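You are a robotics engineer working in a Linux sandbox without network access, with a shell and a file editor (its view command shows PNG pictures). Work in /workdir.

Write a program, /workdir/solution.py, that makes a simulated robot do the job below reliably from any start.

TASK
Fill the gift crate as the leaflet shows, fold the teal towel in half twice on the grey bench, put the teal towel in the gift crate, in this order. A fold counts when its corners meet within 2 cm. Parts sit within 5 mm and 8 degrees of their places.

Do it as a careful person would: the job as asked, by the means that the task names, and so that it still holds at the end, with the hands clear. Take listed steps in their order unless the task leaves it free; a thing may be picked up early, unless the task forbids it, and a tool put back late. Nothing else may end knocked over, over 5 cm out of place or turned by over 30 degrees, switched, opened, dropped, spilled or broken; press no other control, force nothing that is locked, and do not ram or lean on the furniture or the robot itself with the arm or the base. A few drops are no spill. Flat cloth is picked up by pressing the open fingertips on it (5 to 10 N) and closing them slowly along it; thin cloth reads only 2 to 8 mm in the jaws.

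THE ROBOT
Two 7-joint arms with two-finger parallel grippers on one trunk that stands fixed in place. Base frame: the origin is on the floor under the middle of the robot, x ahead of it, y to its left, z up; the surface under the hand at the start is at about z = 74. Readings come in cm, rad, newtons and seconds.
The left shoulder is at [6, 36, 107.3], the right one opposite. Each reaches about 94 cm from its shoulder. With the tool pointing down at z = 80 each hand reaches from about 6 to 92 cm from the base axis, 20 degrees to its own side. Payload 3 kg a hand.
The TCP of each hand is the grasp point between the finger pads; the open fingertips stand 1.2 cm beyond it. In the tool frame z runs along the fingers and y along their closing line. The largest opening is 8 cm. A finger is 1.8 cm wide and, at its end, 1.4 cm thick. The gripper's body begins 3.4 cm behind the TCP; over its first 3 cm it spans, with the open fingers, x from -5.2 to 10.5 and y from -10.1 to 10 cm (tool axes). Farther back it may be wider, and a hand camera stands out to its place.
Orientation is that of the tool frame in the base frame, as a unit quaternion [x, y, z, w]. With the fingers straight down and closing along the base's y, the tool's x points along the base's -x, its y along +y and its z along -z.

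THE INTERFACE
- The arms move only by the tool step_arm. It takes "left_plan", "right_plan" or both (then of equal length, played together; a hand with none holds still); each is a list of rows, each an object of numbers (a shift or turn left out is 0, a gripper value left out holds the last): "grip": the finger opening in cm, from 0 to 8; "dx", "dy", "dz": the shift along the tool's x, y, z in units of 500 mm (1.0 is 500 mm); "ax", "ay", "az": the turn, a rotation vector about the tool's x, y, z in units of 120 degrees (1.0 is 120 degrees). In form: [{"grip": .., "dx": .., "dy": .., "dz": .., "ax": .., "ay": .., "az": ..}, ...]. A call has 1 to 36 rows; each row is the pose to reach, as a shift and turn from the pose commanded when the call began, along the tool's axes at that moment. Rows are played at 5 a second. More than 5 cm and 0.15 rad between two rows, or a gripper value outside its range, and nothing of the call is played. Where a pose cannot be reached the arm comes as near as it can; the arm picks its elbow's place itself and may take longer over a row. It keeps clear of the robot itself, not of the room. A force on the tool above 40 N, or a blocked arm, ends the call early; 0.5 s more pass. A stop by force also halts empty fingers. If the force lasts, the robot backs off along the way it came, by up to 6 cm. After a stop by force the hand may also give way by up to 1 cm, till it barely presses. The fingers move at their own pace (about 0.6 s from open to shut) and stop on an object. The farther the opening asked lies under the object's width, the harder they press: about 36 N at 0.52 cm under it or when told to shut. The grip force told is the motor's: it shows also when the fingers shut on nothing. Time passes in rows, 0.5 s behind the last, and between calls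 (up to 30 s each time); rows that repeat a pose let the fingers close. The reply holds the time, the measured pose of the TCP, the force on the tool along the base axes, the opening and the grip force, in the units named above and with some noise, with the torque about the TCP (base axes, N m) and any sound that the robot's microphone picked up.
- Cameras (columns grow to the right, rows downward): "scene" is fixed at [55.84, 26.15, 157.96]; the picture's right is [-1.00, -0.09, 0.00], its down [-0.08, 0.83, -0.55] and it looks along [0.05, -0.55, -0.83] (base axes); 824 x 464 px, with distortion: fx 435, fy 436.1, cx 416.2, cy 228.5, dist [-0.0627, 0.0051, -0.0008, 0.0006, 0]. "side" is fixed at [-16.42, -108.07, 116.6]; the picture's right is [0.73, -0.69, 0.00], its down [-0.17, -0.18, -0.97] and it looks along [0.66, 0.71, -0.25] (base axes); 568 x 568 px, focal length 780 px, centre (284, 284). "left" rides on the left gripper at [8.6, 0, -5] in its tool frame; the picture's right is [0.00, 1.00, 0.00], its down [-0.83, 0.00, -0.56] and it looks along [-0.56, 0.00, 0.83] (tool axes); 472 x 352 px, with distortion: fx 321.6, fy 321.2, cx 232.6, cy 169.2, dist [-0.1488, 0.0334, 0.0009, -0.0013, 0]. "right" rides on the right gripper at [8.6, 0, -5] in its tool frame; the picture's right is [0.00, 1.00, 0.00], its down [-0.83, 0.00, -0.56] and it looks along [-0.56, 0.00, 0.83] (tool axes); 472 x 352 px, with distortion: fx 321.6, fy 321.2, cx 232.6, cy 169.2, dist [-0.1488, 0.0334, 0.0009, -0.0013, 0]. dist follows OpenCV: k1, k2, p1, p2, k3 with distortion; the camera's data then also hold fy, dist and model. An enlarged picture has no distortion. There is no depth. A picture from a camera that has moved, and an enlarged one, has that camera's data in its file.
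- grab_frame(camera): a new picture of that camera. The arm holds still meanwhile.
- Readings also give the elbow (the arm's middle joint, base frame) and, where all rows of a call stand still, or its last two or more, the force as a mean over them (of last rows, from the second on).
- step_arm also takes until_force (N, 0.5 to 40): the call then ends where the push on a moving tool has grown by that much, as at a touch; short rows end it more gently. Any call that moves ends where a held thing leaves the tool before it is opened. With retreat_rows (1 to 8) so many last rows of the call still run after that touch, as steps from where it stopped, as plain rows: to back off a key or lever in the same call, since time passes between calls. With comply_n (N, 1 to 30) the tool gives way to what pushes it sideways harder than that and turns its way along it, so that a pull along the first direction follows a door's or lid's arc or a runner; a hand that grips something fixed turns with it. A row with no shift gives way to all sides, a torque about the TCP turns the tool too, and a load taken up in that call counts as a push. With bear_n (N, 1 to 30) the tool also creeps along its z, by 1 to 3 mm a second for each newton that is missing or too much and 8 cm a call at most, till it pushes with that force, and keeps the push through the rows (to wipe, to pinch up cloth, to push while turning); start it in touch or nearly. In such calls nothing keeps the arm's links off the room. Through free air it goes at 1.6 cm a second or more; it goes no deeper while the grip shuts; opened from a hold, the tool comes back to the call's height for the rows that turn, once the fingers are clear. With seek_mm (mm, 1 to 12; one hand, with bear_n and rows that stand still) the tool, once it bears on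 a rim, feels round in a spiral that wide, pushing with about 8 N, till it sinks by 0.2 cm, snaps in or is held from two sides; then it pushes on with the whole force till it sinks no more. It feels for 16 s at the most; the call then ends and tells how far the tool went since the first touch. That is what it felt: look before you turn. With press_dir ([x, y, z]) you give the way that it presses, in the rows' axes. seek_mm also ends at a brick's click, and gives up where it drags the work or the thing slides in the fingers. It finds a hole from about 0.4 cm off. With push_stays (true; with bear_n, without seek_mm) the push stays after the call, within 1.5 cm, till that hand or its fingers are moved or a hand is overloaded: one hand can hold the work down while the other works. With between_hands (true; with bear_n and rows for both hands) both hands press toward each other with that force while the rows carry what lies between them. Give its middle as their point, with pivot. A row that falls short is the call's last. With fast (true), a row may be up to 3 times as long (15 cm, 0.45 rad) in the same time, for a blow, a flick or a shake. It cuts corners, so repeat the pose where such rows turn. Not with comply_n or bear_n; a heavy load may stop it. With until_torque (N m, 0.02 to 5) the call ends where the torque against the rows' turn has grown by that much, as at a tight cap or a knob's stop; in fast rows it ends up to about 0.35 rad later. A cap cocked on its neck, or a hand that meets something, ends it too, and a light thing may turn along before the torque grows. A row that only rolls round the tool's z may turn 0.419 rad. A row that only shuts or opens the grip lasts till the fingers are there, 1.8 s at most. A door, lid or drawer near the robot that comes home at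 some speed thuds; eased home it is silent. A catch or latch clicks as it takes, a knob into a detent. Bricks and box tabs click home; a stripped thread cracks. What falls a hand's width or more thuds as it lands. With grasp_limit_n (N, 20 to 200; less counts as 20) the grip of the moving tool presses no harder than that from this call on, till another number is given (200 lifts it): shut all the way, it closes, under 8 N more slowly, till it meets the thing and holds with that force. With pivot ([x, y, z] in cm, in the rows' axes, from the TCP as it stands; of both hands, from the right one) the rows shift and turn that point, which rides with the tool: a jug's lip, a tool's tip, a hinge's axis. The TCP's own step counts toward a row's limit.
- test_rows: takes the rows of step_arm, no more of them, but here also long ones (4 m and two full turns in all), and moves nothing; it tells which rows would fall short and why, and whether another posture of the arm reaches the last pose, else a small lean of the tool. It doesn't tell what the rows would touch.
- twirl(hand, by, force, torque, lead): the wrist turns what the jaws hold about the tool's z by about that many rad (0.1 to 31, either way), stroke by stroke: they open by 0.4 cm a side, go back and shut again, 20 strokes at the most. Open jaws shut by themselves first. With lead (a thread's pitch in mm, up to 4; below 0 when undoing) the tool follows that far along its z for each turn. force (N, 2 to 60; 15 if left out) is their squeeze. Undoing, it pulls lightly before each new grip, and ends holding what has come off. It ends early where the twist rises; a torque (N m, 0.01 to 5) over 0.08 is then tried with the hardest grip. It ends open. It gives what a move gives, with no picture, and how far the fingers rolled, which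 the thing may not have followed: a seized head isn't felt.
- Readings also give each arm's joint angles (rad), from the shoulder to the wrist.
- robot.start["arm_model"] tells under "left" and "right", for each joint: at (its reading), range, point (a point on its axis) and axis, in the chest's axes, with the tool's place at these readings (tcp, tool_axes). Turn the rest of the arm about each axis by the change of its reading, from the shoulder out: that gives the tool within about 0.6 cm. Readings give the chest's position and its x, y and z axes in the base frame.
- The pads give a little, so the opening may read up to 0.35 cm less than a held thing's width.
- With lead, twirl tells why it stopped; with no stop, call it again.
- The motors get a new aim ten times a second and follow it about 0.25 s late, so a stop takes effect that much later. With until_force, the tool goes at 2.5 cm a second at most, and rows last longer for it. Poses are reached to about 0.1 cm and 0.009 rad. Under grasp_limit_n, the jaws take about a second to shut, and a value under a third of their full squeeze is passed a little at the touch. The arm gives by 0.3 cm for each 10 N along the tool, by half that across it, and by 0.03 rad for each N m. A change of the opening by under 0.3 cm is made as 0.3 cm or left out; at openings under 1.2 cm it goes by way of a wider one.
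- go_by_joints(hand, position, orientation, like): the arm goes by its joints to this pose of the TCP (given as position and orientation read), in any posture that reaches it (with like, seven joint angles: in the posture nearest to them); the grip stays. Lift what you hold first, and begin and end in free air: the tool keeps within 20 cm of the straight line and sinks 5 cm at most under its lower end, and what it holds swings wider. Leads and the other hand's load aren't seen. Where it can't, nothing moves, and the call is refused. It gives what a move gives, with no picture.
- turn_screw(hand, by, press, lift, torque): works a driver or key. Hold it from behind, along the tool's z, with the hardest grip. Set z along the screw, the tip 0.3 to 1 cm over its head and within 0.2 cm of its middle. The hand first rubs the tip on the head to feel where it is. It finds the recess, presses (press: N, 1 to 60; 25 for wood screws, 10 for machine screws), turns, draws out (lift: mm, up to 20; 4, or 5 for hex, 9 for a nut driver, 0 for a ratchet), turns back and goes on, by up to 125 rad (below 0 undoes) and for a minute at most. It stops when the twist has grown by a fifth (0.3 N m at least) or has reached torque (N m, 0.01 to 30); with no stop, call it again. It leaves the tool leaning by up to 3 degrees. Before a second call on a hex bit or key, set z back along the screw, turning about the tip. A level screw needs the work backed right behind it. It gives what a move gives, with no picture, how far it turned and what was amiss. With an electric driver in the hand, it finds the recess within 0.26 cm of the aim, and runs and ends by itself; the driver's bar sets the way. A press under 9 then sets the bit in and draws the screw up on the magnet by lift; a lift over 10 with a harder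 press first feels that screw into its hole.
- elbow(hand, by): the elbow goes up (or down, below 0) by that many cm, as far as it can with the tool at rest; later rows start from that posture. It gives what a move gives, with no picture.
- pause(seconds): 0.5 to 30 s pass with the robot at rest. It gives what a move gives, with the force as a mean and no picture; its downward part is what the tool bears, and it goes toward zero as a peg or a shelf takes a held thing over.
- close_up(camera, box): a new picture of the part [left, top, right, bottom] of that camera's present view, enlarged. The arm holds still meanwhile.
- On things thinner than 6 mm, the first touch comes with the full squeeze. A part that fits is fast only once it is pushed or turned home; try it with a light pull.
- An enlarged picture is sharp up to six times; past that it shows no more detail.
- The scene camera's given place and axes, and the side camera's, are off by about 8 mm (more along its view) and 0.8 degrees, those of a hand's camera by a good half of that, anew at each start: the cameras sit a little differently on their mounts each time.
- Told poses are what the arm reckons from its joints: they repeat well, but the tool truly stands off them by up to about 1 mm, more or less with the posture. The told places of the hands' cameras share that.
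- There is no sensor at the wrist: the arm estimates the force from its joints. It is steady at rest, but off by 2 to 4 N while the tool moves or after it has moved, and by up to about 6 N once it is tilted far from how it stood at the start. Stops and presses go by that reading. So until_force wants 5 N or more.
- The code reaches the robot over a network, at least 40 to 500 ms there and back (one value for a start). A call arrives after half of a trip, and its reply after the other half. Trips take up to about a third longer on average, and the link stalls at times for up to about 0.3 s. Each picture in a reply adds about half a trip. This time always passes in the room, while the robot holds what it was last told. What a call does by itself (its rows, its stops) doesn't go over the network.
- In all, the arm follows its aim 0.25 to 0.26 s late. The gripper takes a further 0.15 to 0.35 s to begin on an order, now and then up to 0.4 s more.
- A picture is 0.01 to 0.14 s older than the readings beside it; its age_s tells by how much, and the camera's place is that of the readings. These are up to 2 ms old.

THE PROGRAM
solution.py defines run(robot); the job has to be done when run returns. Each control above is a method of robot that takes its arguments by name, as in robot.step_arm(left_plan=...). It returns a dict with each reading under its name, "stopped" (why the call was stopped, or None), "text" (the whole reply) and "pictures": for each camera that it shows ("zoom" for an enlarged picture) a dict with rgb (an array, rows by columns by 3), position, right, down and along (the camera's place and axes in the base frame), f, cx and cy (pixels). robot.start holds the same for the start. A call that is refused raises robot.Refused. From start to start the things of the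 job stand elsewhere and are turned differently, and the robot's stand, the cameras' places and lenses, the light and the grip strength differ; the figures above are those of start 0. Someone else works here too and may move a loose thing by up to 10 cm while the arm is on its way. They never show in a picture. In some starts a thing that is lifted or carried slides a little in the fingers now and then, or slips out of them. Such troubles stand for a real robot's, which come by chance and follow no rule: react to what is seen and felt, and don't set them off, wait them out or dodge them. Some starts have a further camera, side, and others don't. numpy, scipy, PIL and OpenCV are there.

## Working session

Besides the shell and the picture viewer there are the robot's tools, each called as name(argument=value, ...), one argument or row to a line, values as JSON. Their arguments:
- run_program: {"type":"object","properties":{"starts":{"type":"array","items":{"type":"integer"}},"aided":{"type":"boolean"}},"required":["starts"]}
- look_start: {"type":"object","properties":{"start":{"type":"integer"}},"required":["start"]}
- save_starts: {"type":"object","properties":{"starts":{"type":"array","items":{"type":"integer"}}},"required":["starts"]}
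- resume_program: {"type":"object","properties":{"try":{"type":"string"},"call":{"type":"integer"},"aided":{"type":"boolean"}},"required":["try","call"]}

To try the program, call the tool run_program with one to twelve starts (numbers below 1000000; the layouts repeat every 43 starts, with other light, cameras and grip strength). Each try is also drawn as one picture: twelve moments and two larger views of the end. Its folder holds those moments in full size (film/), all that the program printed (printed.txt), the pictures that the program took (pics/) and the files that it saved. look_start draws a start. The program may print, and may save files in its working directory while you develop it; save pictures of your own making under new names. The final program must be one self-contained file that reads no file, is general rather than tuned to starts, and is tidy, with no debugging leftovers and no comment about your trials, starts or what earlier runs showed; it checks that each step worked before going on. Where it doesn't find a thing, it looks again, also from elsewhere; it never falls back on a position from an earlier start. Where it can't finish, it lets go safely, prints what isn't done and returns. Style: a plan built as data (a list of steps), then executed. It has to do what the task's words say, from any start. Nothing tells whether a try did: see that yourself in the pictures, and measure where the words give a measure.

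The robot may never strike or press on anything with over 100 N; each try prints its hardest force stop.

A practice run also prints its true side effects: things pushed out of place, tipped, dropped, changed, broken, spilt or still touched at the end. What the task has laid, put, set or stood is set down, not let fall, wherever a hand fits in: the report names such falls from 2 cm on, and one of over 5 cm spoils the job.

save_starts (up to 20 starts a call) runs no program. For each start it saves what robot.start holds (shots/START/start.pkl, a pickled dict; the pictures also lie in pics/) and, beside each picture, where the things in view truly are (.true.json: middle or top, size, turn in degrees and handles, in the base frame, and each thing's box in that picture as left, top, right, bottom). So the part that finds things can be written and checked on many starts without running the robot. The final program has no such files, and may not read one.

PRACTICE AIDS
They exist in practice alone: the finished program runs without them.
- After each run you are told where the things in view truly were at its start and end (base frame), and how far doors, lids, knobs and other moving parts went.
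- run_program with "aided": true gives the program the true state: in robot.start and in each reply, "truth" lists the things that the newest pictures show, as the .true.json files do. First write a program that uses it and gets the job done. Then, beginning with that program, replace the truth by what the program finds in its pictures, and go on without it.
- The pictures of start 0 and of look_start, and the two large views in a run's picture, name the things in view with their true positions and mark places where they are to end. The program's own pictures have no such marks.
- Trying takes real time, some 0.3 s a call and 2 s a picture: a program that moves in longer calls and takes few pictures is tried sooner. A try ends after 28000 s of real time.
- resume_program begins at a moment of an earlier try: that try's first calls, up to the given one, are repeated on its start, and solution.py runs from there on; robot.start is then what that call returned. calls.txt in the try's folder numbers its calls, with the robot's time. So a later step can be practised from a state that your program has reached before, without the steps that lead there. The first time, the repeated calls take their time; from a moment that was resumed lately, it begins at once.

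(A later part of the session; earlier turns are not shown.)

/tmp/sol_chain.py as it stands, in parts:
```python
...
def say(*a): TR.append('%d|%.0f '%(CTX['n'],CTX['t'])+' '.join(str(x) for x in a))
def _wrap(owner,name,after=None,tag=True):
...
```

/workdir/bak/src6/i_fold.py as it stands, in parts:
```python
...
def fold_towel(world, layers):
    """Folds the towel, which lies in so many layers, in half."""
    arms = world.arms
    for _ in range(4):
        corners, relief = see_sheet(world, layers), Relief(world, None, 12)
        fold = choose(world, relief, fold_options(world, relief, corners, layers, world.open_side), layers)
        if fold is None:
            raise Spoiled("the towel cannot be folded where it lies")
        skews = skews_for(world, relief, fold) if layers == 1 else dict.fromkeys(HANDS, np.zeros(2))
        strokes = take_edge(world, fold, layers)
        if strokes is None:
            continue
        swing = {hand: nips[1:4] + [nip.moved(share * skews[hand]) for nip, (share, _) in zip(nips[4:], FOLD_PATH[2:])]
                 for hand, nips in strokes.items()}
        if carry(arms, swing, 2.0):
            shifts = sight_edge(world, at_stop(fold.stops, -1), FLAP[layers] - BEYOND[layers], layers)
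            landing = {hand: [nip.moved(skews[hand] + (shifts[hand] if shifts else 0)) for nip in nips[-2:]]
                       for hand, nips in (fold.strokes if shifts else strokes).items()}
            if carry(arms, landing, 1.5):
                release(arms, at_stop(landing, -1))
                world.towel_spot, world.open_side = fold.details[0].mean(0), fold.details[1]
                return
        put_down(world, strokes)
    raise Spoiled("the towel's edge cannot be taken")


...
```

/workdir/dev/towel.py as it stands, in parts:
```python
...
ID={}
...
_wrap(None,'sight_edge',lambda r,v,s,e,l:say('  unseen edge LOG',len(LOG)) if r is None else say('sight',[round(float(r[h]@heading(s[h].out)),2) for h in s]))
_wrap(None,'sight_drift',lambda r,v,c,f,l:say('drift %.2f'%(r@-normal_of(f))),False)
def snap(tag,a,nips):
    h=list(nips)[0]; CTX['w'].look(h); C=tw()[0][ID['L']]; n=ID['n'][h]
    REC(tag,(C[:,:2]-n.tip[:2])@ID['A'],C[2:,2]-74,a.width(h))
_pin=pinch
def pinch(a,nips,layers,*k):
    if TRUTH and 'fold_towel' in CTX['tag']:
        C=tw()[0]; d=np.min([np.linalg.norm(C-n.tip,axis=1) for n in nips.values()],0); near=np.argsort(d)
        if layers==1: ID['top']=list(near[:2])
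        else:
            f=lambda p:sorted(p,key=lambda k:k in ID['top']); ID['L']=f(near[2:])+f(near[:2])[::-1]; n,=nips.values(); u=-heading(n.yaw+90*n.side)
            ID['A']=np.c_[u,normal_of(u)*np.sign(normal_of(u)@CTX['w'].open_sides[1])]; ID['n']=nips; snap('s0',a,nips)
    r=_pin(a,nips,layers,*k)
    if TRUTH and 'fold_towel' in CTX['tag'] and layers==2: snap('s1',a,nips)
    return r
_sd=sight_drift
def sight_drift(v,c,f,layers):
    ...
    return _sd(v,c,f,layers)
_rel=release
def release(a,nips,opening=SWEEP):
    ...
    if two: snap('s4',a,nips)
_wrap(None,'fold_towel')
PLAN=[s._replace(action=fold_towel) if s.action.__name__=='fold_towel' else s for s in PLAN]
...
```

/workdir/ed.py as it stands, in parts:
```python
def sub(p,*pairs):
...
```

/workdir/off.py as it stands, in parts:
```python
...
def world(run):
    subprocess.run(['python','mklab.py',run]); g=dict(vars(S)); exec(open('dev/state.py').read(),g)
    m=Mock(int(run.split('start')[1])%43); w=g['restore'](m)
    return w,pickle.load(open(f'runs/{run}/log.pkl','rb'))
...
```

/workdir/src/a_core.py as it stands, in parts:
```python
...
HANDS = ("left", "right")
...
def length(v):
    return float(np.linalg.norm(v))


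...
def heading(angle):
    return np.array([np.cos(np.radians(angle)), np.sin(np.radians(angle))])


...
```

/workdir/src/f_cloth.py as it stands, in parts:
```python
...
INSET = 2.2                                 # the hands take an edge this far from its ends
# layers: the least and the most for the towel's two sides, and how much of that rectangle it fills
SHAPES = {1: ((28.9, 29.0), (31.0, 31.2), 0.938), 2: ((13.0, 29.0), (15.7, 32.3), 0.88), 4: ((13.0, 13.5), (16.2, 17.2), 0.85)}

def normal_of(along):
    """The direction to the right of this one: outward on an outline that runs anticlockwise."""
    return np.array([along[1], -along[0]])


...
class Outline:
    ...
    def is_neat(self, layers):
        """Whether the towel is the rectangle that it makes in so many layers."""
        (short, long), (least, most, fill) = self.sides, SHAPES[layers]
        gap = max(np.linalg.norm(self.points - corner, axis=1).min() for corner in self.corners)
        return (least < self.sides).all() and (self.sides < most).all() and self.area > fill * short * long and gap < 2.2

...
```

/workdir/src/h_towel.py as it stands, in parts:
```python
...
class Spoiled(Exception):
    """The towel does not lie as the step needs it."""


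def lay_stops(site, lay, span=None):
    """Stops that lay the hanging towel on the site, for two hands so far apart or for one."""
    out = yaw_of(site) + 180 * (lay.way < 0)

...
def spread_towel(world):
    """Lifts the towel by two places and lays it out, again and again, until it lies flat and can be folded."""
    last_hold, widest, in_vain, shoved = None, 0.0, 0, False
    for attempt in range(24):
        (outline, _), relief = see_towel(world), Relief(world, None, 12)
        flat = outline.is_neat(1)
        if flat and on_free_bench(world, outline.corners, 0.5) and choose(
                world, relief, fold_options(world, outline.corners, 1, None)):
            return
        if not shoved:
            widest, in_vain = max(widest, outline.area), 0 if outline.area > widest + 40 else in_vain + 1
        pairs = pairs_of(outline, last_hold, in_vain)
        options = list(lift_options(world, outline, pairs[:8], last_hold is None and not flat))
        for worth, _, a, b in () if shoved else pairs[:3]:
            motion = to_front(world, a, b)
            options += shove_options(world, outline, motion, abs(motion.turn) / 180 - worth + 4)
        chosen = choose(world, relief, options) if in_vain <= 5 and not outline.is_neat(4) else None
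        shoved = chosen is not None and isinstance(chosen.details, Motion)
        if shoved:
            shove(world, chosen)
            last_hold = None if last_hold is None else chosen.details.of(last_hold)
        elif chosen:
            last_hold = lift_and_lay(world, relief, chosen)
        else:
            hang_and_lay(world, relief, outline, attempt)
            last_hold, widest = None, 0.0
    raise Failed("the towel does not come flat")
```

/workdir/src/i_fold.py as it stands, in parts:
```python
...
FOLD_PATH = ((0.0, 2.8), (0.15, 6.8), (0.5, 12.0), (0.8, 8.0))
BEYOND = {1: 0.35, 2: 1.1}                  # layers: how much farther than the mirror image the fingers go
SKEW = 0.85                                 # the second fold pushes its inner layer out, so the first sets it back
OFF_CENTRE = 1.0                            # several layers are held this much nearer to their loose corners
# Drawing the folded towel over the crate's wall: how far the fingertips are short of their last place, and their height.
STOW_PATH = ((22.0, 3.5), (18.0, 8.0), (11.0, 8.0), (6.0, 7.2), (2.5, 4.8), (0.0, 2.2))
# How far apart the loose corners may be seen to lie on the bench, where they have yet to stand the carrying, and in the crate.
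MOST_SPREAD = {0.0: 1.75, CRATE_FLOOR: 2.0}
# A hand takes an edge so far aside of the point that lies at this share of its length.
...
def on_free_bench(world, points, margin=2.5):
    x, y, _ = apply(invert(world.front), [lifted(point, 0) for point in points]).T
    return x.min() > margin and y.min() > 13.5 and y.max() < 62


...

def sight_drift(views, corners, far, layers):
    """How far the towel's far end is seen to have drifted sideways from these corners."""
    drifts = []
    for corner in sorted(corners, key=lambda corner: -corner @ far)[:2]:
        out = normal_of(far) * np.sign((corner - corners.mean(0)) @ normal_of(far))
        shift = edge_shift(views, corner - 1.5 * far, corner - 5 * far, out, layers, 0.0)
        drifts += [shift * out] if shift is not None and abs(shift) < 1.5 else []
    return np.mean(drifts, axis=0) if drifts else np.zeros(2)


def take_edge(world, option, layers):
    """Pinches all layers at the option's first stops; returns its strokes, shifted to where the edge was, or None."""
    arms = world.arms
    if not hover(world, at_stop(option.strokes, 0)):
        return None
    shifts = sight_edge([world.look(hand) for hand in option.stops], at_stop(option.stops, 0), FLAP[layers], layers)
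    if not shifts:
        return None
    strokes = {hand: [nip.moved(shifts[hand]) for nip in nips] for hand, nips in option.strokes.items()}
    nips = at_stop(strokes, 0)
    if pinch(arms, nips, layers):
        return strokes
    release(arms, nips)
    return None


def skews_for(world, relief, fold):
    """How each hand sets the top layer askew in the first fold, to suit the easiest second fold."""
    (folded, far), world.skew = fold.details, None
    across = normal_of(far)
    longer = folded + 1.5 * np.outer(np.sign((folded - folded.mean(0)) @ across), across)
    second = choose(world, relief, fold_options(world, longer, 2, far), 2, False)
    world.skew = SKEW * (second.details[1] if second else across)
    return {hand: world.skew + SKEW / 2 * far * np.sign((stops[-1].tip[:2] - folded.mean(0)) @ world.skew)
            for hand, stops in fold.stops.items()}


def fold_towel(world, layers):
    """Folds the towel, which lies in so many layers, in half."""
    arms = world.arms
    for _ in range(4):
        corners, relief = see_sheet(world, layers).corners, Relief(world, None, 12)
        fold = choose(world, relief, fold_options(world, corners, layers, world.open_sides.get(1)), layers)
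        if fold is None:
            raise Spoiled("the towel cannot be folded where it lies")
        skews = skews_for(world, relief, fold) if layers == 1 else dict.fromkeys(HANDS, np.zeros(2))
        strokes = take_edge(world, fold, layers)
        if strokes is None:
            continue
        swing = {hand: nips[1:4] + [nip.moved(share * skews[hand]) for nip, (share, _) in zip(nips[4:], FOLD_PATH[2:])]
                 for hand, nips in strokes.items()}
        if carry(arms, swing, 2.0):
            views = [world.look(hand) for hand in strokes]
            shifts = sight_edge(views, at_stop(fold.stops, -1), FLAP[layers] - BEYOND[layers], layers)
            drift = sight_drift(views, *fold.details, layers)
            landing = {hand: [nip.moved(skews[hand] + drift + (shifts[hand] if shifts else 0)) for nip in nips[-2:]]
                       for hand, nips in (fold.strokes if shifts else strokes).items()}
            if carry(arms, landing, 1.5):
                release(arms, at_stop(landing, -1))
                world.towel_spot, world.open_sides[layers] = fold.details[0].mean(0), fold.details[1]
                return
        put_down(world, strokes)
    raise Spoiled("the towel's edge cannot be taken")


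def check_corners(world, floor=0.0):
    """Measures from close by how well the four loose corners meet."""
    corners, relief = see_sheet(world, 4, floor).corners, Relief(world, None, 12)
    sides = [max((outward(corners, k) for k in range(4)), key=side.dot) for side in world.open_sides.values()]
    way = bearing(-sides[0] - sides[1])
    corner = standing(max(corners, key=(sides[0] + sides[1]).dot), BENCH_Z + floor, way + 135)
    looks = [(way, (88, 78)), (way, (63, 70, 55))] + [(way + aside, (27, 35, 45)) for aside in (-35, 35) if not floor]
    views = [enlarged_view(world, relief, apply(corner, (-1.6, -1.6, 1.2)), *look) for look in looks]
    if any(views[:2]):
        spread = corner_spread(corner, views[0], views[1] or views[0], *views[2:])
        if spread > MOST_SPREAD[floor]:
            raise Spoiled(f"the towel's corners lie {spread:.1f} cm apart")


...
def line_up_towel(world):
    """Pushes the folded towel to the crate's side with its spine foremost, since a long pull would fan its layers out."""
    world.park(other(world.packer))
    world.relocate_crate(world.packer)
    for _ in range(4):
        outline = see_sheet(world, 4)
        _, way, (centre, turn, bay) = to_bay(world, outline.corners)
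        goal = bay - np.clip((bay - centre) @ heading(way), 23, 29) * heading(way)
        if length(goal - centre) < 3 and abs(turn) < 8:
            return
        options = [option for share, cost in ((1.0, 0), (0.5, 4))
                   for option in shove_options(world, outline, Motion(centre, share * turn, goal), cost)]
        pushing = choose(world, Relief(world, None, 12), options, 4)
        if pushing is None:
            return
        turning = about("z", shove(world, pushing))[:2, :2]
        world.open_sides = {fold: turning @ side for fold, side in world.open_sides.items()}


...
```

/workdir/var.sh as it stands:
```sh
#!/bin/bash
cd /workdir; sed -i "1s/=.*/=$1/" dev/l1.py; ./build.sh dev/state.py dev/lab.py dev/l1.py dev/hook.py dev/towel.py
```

```bash
cd /workdir && cat > t_a.py <<'E'
from ed import sub
sub('src/i_fold.py',
(('BEYOND = {1','OFF_CENTRE ='),'''BEYOND = {1: 0.1, 2: 0.9}                   # layers: how much farther than the mirror image the fingers go
SKEW = 0.85                                 # the second fold pushes its inner layer out, so the first sets it back
LEAD = 0.37                                 # the second fold's flap trails toward the crease, so it is led the other way
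'''),
(('def sight_drift','def take_edge'),''),
('world.skew + SKEW / 2 * far *','world.skew + 0.8 * SKEW * far *'),
('dict.fromkeys(HANDS, np.zeros(2))','dict.fromkeys(HANDS, LEAD * world.open_sides[1])'),
('            drift = sight_drift(views, *fold.details, layers)\n',''),
('skews[hand] + drift + (','skews[hand] + ('),
('y.min() > 13.5','y.min() > 12.5'),
('MOST_SPREAD = {0.0: 1.75,','MOST_SPREAD = {0.0: 1.8,'),
('''raise Spoiled(f"the towel's corners''','''raise Inexact(f"the towel's corners'''),
('''        goal = bay - np.clip((bay - centre) @ heading(way), 23, 29) * heading(way)
        if length(goal - centre) < 3 and''','''        goal = bay - RUN_IN * heading(way)
        if length(goal - centre) < 1.5 and'''),
('# Drawing the folded towel over','RUN_IN = 30.0                               # how far from its bay the folded towel leaves the hand room beside the crate\n# Drawing the folded towel over'),
)
sub('src/h_towel.py',
('''    """The towel does not lie as the step needs it."""
''','''    """The towel does not lie as the step needs it."""


class Inexact(Spoiled):
    """The towel is folded, but not exactly enough."""
'''),('range(24)','range(40)'))
sub('src/f_cloth.py',
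(('# layers: the least','\n\ndef normal_of'),'''# By the number of layers: the least and the most for the towel's two sides, how much of that rectangle it
# fills, and how far it may fall short of the rectangle's corners.
SHAPES = {1: ((28.9, 29.0), (31.0, 31.2), 0.938, 1.8),
          2: ((13.0, 29.0), (15.7, 32.3), 0.88, 2.2),
          4: ((13.0, 13.5), (16.2, 17.2), 0.85, 2.2)}
'''),('(least, most, fill) =','(least, most, fill, rounding) ='),
('''        return (least < self.sides).all() and (self.sides < most).all() and self.area > fill * short * long and gap < 2.2''',
'''        return ((least < self.sides) & (self.sides < most)).all() and self.area > fill * short * long and gap < rounding'''))
sub('dev/towel.py',("_wrap(None,'sight_drift',lambda r,v,c,f,l:say('drift %.2f'%(r@-normal_of(f))),False)\n",''),
(('_sd=sight_drift','_rel=release'),''),
(('def snap(','_pin=pinch'),''),("; ID['n']=nips; snap('s0',a,nips)",''),("    if TRUTH and 'fold_towel' in CTX['tag'] and layers==2: snap('s1',a,nips)\n",''),
(('_rel=release',"_wrap(None,'fold_towel')"),''))
E
python t_a.py && cat src/c_arms.py src/d_world.py
```

```text
# ---------------------------------------------------------------- the arms

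ROW_SHIFT, ROW_TURN, MOST_ROWS = 4.0, 0.13, 36
WRIST_MIDDLE, WRIST_RANGE = {"left": -45.0, "right": 45.0}, 160.0
UPPER_ARM, FOREARM, TRUNK = 32.66, 39.28, 14.5
HAND_POINTS = np.array([(0, 0, -24), (0, 0, -19), (0, 0, -13), (0, -6, -7), (0, 6, -7), (6.5, 0, -7.5)])
SAFE_Z = BENCH_Z + 17.0                     # an empty hand clears everything from here up


def azimuth(hand, position):
    return bearing(np.asarray(position)[:2] - SHOULDER[hand][:2])


def twist(hand, tools):
    """The yaw of the tool poses, counted from the direction in which the arm reaches."""
    way, axes = tools[..., :2, 3] - SHOULDER[hand][:2], tools[..., :3, :3] @ FINGERS_DOWN
    yaw = np.arctan2(axes[..., 1, 0] - axes[..., 0, 1], axes[..., 0, 0] + axes[..., 1, 1])
    return wrap(np.degrees(yaw - np.arctan2(way[..., 1], way[..., 0])) - WRIST_MIDDLE[hand]) + WRIST_MIDDLE[hand]


def wrist(hand, tools):
    """Where the wrist is for the tool poses: it stands off the tool's axis toward the shoulder."""
    fingers = tools[..., :3, 2]
    flange = tools[..., :3, 3] - 20.7 * fingers
    way = flange - SHOULDER[hand]
    return flange - 8.8 * unit(way - (way * fingers).sum(-1, keepdims=True) * fingers)


def spare_reach(hand, tools):
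    """How much farther the arm could stretch or bend at the tool poses; below 0 it cannot get there.

    A wrist that is nearly straight cannot lean the hand sideways without rolling over.
    """
    way, fingers = wrist(hand, tools) - SHOULDER[hand], tools[..., :3, 2]
    span, level = np.linalg.norm(way, axis=-1), way[..., :2]
    forearm = np.arctan2(-way[..., 2], np.linalg.norm(level, axis=-1)) + np.arccos(
        np.minimum((span ** 2 + FOREARM ** 2 - UPPER_ARM ** 2) / (2 * span * FOREARM), 1))
    bend = np.degrees(np.arctan2(-fingers[..., 2], (fingers[..., :2] * unit(level)).sum(-1)) - forearm)
    sideways = np.degrees(np.abs((fingers[..., 1::-1] * (1, -1) * unit(level)).sum(-1)))
    past = np.clip(-unit(level) @ SHOULDER[hand][:2], 0, np.linalg.norm(level, axis=-1))[..., None] * unit(level)
    spare = np.min([UPPER_ARM + FOREARM - span, span - 19.0, (bend - 0.6 * sideways + 6) / 3,
                    np.linalg.norm(SHOULDER[hand][:2] + past, axis=-1) - TRUNK], axis=0)
    return np.where(np.abs(twist(hand, tools) - WRIST_MIDDLE[hand]) < WRIST_RANGE, spare, -10.0)


def skeleton(hand, tools):
    """Points along the forearm, the wrist and the hand at the tool poses, with the elbow at its highest."""
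    joint = wrist(hand, tools)
    span = np.linalg.norm(joint - SHOULDER[hand], axis=-1, keepdims=True)
    way = (joint - SHOULDER[hand]) / span
    along = np.minimum((span ** 2 + UPPER_ARM ** 2 - FOREARM ** 2) / (2 * span), UPPER_ARM)
    elbow = SHOULDER[hand] + along * way + np.sqrt(UPPER_ARM ** 2 - along ** 2) * unit(UP - way[:, 2:] * way)
    forearm = np.linspace(elbow, joint, 7, axis=1)
    return np.concatenate([forearm, apply_each(tools, HAND_POINTS)], axis=1)


def arm_gaps(tools):
    """How far the arms keep apart, for each pair of the left and the right hand's tool poses."""
    a, b = (skeleton(hand, tools[hand]) for hand in HANDS)
    squares = (a ** 2).sum(-1)[:, :, None, None] + (b ** 2).sum(-1) - 2 * np.tensordot(a, b, (2, 2))
    return np.sqrt(np.maximum(squares.min((1, 3)), 0)) - 10.0


def coordinates(hand, tool):
    """Position, lean as a rotation vector, and yaw on the side that the wrist can turn to."""
    axis = np.cross(-UP, tool[:3, 2])
    lean = unit(axis) * np.arctan2(length(axis), -tool[2, 2])
    return np.r_[tool[:3, 3], lean, azimuth(hand, tool[:3, 3]) + twist(hand, tool)]


def between(hand, start, goal, count):
    """So many poses on the way to the goal, which is the last."""
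    steps = np.linspace(coordinates(hand, start), coordinates(hand, goal), count + 1)[1:]
    return [pose(x[:3], spin(x[3:6]) @ tool_axes(x[6])) for x in steps]


def row_count(hand, start, goal, shift, turn):
    step = coordinates(hand, goal) - coordinates(hand, start)
    swing = np.hypot(length(step[3:6]), np.radians(step[6]))
    return max(1, int(np.ceil(max(length(step[:3]) / shift, swing / turn))))


def viewpoint(hand, target, distance, turn=0.0, steepest=-20):
    """A tool pose from which the hand's camera sees the target, as steeply as the reach allows."""
    frames = []
    for pitch in (*range(steepest, 31, 10), *range(steepest - 10, -41, -10)):
        axes = tool_axes(azimuth(hand, target) + turn, pitch)
        frame = pose(target - axes @ (SIGHT * distance + LENS), axes)
        frames.append(at_height(frame, max(frame[2, 3], SAFE_Z + 3)))
    return max(frames, key=lambda frame: min(spare_reach(hand, frame), 2.5))


class Arms:
    """Moves the hands along lists of (pose, opening) and keeps the newest readings."""

    def __init__(self, robot):
        self.robot, self.readings = robot, dict(robot.start)

    def call(self, control, **arguments):
        reply = getattr(self.robot, control)(**arguments)
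        self.readings.update(reply)
        return reply

    def pose(self, hand):
        axes = Rotation.from_quat(self.readings[hand + "_orientation"]).as_matrix()
        return pose(self.readings[hand + "_position"], axes)

    def width(self, hand):
        return self.readings[hand + "_width"]

    def force(self, hand):
        return np.array(self.readings[hand + "_wrist_force"])

    @staticmethod
    def rows(start, path):
        rows, turn = [], np.zeros(3)
        for frame, opening in path:
            step = invert(start) @ frame
            short = spin_vector(step[:3, :3])
            turn = min(short, short - 2 * np.pi * unit(short), key=lambda vector: length(vector - turn))
            numbers = np.r_[step[:3, 3] / 50, turn / np.radians(120)]
            row = dict(zip(("dx", "dy", "dz", "ax", "ay", "az"), numbers.tolist()))
            if opening is not None:
                row["grip"] = float(np.clip(opening, 0, 8))
            rows.append(row)
        return rows

    def paths(self, goals, opening=None, shift=ROW_SHIFT, turn=ROW_TURN):
        """Cuts the hands' equally long lists of goals into short rows that run in step."""
        paths = {hand: [] for hand in goals}
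        for leg in range(len(next(iter(goals.values())))):
            ends = {hand: (frames[leg - 1] if leg else self.pose(hand), frames[leg]) for hand, frames in goals.items()}
            count = max(row_count(hand, *pair, shift, turn) for hand, pair in ends.items())
            for hand, pair in ends.items():
                paths[hand] += [(frame, opening) for frame in between(hand, *pair, count)]
        return paths

    def play(self, paths, starts=None, **options):
        """Returns None if all rows were played, else why not."""
        starts = starts or {hand: self.pose(hand) for hand in paths}
        for first in range(0, len(next(iter(paths.values()))), MOST_ROWS):
            part = {hand: path[first:first + MOST_ROWS] for hand, path in paths.items()}
            plans = {hand + "_plan": self.rows(starts[hand], path) for hand, path in part.items()}
            reply = self.call("step_arm", **plans, **options)
            if reply["stopped"] or "out of reach" in reply["text"]:
                return reply["stopped"] or "out of reach"
            starts = {hand: path[-1][0] for hand, path in part.items()}
        return None

    def move(self, hand, *frames, opening=None, shift=ROW_SHIFT, **options):
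        return self.play(self.paths({hand: frames}, opening, shift), **options)

    def can_reach(self, goals):
        paths = self.paths(goals, shift=40.0, turn=1.2)
        reply = self.robot.test_rows(**{hand + "_plan": self.rows(self.pose(hand), path)
                                        for hand, path in paths.items()})
        return not any("fall short" in key for key in reply)

    def route(self, hand, goal, z=SAFE_Z, start=None):
        """Up, across and down."""
        start = self.pose(hand) if start is None else start
        rise = [at_height(start, z)] if start[2, 3] < z - 0.5 else []
        over = [at_height(goal, z)] if goal[2, 3] < z - 0.5 else []
        return rise + over + [goal]

    def travel(self, hand, goal, opening=None, z=SAFE_Z):
        """Takes the empty hand to a pose in free air; returns whether it got there."""
        for stuck in (False, True):
            if self.pose(hand)[2, 3] < z - 3:
                self.move(hand, at_height(self.pose(hand), z))
            if stuck or self.is_wound(hand):
                self.unwind(hand)
            if self.move(hand, *self.route(hand, goal, z), opening=opening) != "out of reach":
                break
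        return length(self.pose(hand)[:3, 3] - goal[:3, 3]) < 1.0

    def is_wound(self, hand):
        joints = self.readings[hand + "_joint angles"]
        return abs(joints[2]) > 0.35 or abs(joints[4]) > 1.3

    def unwind(self, hand):
        """Brings an elbow that has swung aside, or a wrist that has rolled over, back to the usual posture."""
        self.raise_elbow(hand)
        tool = self.pose(hand)
        way, turn = azimuth(hand, tool[:3, 3]), np.clip(twist(hand, tool) - WRIST_MIDDLE[hand], -130, 130)
        place = SHOULDER[hand][:2] + np.clip(length((tool[:3, 3] - SHOULDER[hand])[:2]), 40, 70) * heading(way)
        easy = pose((*place, max(tool[2, 3], SAFE_Z + 9)), tool_axes(way + WRIST_MIDDLE[hand] + turn))
        if tool[2, 3] < SAFE_Z + 8:
            self.move(hand, easy)
        with suppress(self.robot.Refused):
            self.call("go_by_joints", hand=hand, position=easy[:3, 3].tolist(),
                      orientation=Rotation.from_matrix(easy[:3, :3]).as_quat().tolist(),
                      like=[-SIGN[hand] * np.radians(way), 0.0, 0.0, 2.0, 0.0, 1.0,
                            SIGN[hand] * np.radians(WRIST_MIDDLE[hand] + turn)])

    def raise_elbow(self, hand):
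        """Lifts an elbow that has swung aside while the hand stays where it is."""
        for _ in range(2):
            aside = heading(azimuth(hand, wrist(hand, self.pose(hand))) + 90)
            if abs((self.readings[hand + "_elbow"] - SHOULDER[hand])[:2] @ aside) > 8:
                with suppress(self.robot.Refused):
                    self.call("elbow", hand=hand, by=10)

    def grip(self, hand, opening):
        self.play({hand: [(self.pose(hand), opening)]})


def other(hand):
    return HANDS[1 - HANDS.index(hand)]


# ---------------------------------------------------------------- what stands where

SEARCH_LEVELS = (0.0, HOLDER_FLOOR, 1.0, HOLDER_TOP, INSERT_TOP)


class World:
    """The things on the bench as they were last seen, and the ways of looking for them."""

    def __init__(self, arms):
        self.arms, self.cameras = arms, {hand: Camera() for hand in HANDS}
        self.crate, self.holder = make_crate(), make_holder()
        self.parts = {name: Body(name, part.solids) for name, part in PARTS.items()}
        self.packed, self.misses, self.packer, self.just_found = set(), [], None, None
        self.front = self.site = self.towel_spot = self.skew = None
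        self.open_sides = {}                # for each fold, the way from its crease to the edges that it has brought together

    def bodies(self, but=None):
        things = (self.crate, self.holder, *self.parts.values())
        return [body for body in things if body.pose is not None and not (but and body.name == but.name)]

    def bench(self):
        """A frame under the crate's middle whose x points to the back of the bench."""
        yaw, place = yaw_of(self.crate.pose), self.crate.pose[:3, 3]
        yaw += 180 * (abs(wrap(yaw - bearing(place))) > 90)
        if self.holder.pose is not None:
            yaw += wrap(yaw_of(self.holder.pose) - yaw, 180) / 2
        return standing(place, BENCH_Z, yaw)

    def leaflet(self):
        """A leaning board in front of where the leaflet stands, behind the crate and the holder."""
        bench = self.bench()
        back = max(apply(invert(bench) @ body.pose, [(-end, 0, 0), (end, 0, 0)])[:, 0].max()
                   for body, end in ((self.crate, 17.3), (self.holder, 16.0)) if body.pose is not None)
        board = box((0, 20), (-62, 28), (0, 33), "bench")
        return Body("leaflet", [board], bench @ pose((back + 3.0, 0, 0), about("y", 36)))

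    def on_bench(self, origin, rays):
        """Which rays meet the part of the bench where the job's things can be."""
        hits = origin + rays * (BENCH_Z - origin[2]) / np.minimum(rays[:, 2:], -1e-3)
        x, y, _ = apply(invert(self.bench()), hits).T
        return (np.abs(x) < 34) & (np.abs(y) < 65)

    def seat(self, part):
        return self.crate.pose @ pose(PARTS[part.name].seat)

    def is_seated(self, part):
        off = invert(self.seat(part)) @ part.pose
        turned = 0 if part.round else abs(wrap(yaw_of(off), 180))
        return length(off[:2, 3]) < 0.6 and abs(off[2, 3]) < 0.45 and max(tilt_of(off), turned) < 7

    def note(self, part):
        """Parts in their places ride with the crate from now on."""
        self.packed.discard(part.name)
        if self.is_seated(part):
            self.packed.add(part.name)
            part.pose = self.seat(part)

    def put_crate(self, frame):
        self.crate.pose = frame
        for name in self.packed:
            self.parts[name].pose = self.seat(self.parts[name])

    def parking(self, hand):
        place = (46, min(self.crate.pose[1, 3] + 52, 46), 111) if hand == "left" else (42, -56, 111)
        return pose(place, tool_axes(0))

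    def park(self, hand):
        """Takes the open hand up and out of the other's way."""
        if length((self.arms.pose(hand) - self.parking(hand))[:3, 3]) > 3:
            self.arms.travel(hand, self.parking(hand), 8)
            if self.arms.is_wound(hand):
                self.arms.unwind(hand)

    # ------------------------------------------------------------ looking

    def look(self, hand):
        picture = self.arms.call("grab_frame", camera=hand)["pictures"][hand]
        return View(picture, self.cameras[hand], self.arms.pose(hand), self.arms.width(hand))

    def look_closely(self, hand, target, radius):
        view = self.look(hand)
        middle, half = view.project(target[None])[0], radius / length(target - view.position) * view.focal * (1, 0.75)
        corners = np.clip([middle - half, middle + half], 0, view.size)
        picture = self.arms.call("close_up", camera=hand, box=corners.ravel().tolist())["pictures"]["zoom"]
        return View(picture, view.camera, view.tool, self.arms.width(hand))

    def look_around(self, hand, target, distance, turns, steepest=-20):
        views = []
        for turn in turns:
            self.arms.travel(hand, viewpoint(hand, target, distance, turn, steepest))
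            views.append(self.look(hand))
        return views

    def survey(self):
        """Finds the crate, the holder and the parts."""
        for reach, side, pitch in ((44, 22, -8), (46, 16, 15), (34, 30, -20)):
            views = []
            for hand, y in zip(HANDS, (side, -side)):
                self.arms.travel(hand, pose((reach, y, 114), tool_axes(0, pitch)), 8)
                views.append(self.look(hand))
            if self.find_crate(views):
                middle = apply(self.bench(), (0, -11, 0))
                self.packer = min(HANDS, key=lambda hand: length(middle - SHOULDER[hand]))
                self.park(other(self.packer))
                if self.calibrate(self.packer, views):
                    break
        else:
            raise Failed("the crate was not found")
        self.take_stock()

    def find_crate(self, views):
        found = search(self.crate, views, [], lambda origin, rays: 1, [0.0], False)
        if found and found[0][1] > 50 * len(views):
            self.put_crate(found[0][0])
            return True
        return False

    def calibrate(self, hand, earlier=()):
        """Learns how the hand's camera sits on its mount from views of the crate."""
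        camera, middle = self.cameras[hand], self.crate.pose[:3, 3] + UP * 3
        turns = (-65, 0, 65) if hand == self.packer else SIGN[hand] * np.array((-70, -25, 20))
        views = self.look_around(hand, middle, 38, turns)
        views += self.look_around(hand, apply(self.bench(), (0, -16, 4)), 42, (35, -35)) * (hand == self.packer)
        earlier = [view for view in earlier if view.camera is camera]
        for chosen in (views + earlier, views):
            camera.mount = np.zeros(6)
            share = align(self.crate, chosen, self.bodies(self.crate), freedom(self.crate.pose),
                          (2, 1, 0.5, 0.25, 0.25), camera)
            self.put_crate(self.crate.pose)
            camera.calibrated = share > 0.65
            if camera.calibrated or not self.find_crate(views):
                break
        return camera.calibrated

    def follow_crate(self, views):
        """Brings the crate's pose up to date if it is near where it was."""
        crate = self.crate.at(self.crate.pose)
        share = align(crate, views, self.bodies(crate), freedom(crate.pose, slide=0.5, turn=0.03))
        if share > 0.4:
            self.put_crate(crate.pose)
        return share > 0.4

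    def relocate_crate(self, hand):
        for distance, turns in ((40, (-30, 30)), (52, (-50, 0, 50))):
            views = self.look_around(hand, self.crate.pose[:3, 3], distance, turns)
            if self.follow_crate(views) or (self.find_crate(views) and self.follow_crate(views)):
                return views
        raise Failed("the crate was not found again")

    def find_holder(self, views):
        """Tries the poses that pairs of parts in their pockets would give the holder."""
        loose = [part for part in self.parts.values() if part.pose is not None and part.name not in self.packed]
        stock = np.array([(*PARTS[part.name].stock, 0) for part in loose])
        seen = np.array([(*part.pose[:2, 3], BENCH_Z) for part in loose])
        guesses = []
        for a, b in combinations(range(len(loose)), 2):
            axes = about("z", bearing(seen[b] - seen[a]) - bearing(stock[b] - stock[a]))
            frame = pose((seen[a] + seen[b] - axes @ (stock[a] + stock[b])) / 2, axes)
            guesses.append((np.minimum(np.linalg.norm(apply(frame, stock) - seen, axis=1), 1.5).sum(), frame))
        frames = [frame for _, frame in sorted(guesses, key=lambda guess: guess[0])[:2]]
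        best = 0.3
        for frame in frames + [self.holder.pose] * (self.holder.pose is not None):
            holder = self.holder.at(frame)
            share = align(holder, views, self.bodies(holder), freedom(frame, slide=0.7, turn=0.05))
            if share > best:
                best, self.holder.pose = share, holder.pose

    def take_stock(self):
        """Finds the parts that stand to the right of the crate; the least colourful ones come last."""
        views = self.look_around(self.packer, apply(self.bench(), (0, -22, 4)), 42, (-35, 35))
        order = sorted(self.parts.values(), key=lambda part: {"black": 1, "white": 2}.get(part.solids[0].colour, 0))
        for part in order:
            self.find(part, views, False)
        self.find_holder(views)
        for part in order:
            if part.pose is None or self.stand(part, views) < 0.35:
                self.locate(part)

    def levels(self, part):
        """The heights on which the part can rest where it is, the likeliest first."""
        foot = np.append(part.middle[:2], BENCH_Z + 0.3)
        if self.crate.distance(foot) < 0 or length((self.seat(part) - part.pose)[:2, 3]) < 1:
            return PARTS[part.name].seat[2], CRATE_FLOOR, INSERT_TOP
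        if self.holder.pose is None or self.holder.distance(foot) < 0:
            return HOLDER_FLOOR, HOLDER_TOP
        return 0.0,

    def stand(self, part, views):
        """Aligns a part that is known to stand upright."""
        part.pose = standing(part.middle, BENCH_Z + self.levels(part)[0], yaw_of(part.pose))
        return align(part, views, self.bodies(part), freedom(part.pose))

    def settle(self, part, views):
        """Aligns the part freely, and rests it on a level if it all but stands or lies there."""
        others = self.bodies(part)
        share = align(part, views, others, freedom(part.pose, 1.0, 1.0, 0.2, 0.2), (0.8, 0.4, 0.2, 0.2))
        up, middle, best = part.pose[2, :3], part.middle, share - 0.1
        sides = [UP, -UP, unit(up * (1, 1, 0))] if part.round else [*np.eye(3), *-np.eye(3)]
        side = max(sides, key=lambda side: side @ up)
        axes = Rotation.align_vectors([UP], [part.pose[:3, :3] @ side])[0].as_matrix() @ part.pose[:3, :3]
        rise = length(side * (*part.half[:2], part.height / 2))
        for level in self.levels(part) if side @ up > 0.985 else ():
            lift = BENCH_Z + level + rise - middle[2]
            resting = part.at(pose(middle + UP * lift, axes) @ pose(-UP * part.height / 2))
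            fit = align(resting, views, others, freedom(resting.pose), (0.4, 0.2)) if abs(lift) < 1.1 else 0.0
            if fit - 0.05 * abs(lift) > best:
                best, share, part.pose = fit - 0.05 * abs(lift), fit, resting.pose
        return share

    def find(self, part, views, tumbled):
        """Searches the views for the part; a tumbled one may lie in any way."""
        others, best, tried = self.bodies(part), 0.0, []
        found = search(part, views, others, self.on_bench, SEARCH_LEVELS[:5 if tumbled else 2], tumbled)
        for frame, score in found:
            if score < 0.4 * found[0][1] or any(np.abs(frame - old)[:3, 2:].max() < 0.25 for old in tried):
                continue
            tried.append(frame)
            trial = part.at(frame)
            share = self.settle(trial, views) if tumbled else self.stand(trial, views)
            turn = upturn(trial, views, others) if tumbled and len(part.solids) == 1 else 0
            if turn:
                trial.pose = trial.turned(about("x", turn))
                share = self.settle(trial, views)
            colours, cover = agreement(trial, views, others)
            quality = share ** 2 * (colours + 0.4) * cover ** 0.5
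            if share > 0.35 and quality > best:
                best, part.pose = quality, trial.pose
        if best:
            self.note(part)
        return best > 0

    def confirm(self, part, views):
        """Refines the part's pose and says whether it still is where it was."""
        trial = part.at(part.pose)
        share = align(trial, views, self.bodies(part), freedom(part.pose, slide=0.3, turn=0.06))
        if share < 0.5 or length(trial.middle - part.middle) > 0.8:
            return False
        part.pose = trial.pose
        return True

    def locate(self, part):
        """Looks for the part round its last place, then farther off, and checks its neighbours too."""
        bench = self.bench()
        near = apply(bench, (0, -22, 3)) if part.pose is None else np.append(part.middle[:2], BENCH_Z + 3)
        elsewhere = [apply(bench, (x, y, 2)) for x, y in ((0, -26), (-4, 0), (0, 24), (0, -46), (16, -12))]
        self.packed.discard(part.name)
        for spot, distance in [(near, 32)] + [(spot, 46) for spot in elsewhere]:
            for _ in range(2):
                views = self.look_around(self.packer, spot, distance, (-60, 60), 0)
                views += self.look_around(self.packer, spot, distance, (0,))
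                self.review(views, part)
                if not self.find(part, views, True):
                    break
                if distance < 40 and length(part.middle - spot) < 9:
                    self.just_found = part
                    return
                spot, distance = part.middle, 32
        raise Failed(f"the {part.name} was not found")

    def review(self, views, sought):
        """Checks the other things that the views show."""
        def shown(body):
            return sum(len(visible_edges(view, body, self.bodies(body))[0]) for view in views)

        if shown(self.crate) > 300 and not self.follow_crate(views):
            self.relocate_crate(self.packer)
        for part in self.parts.values():
            if part is not sought and part.pose is not None and part.name not in self.packed:
                if shown(part) > 30 and not self.confirm(part, views):
                    self.find(part, views, True)
        self.find_holder(views)
```

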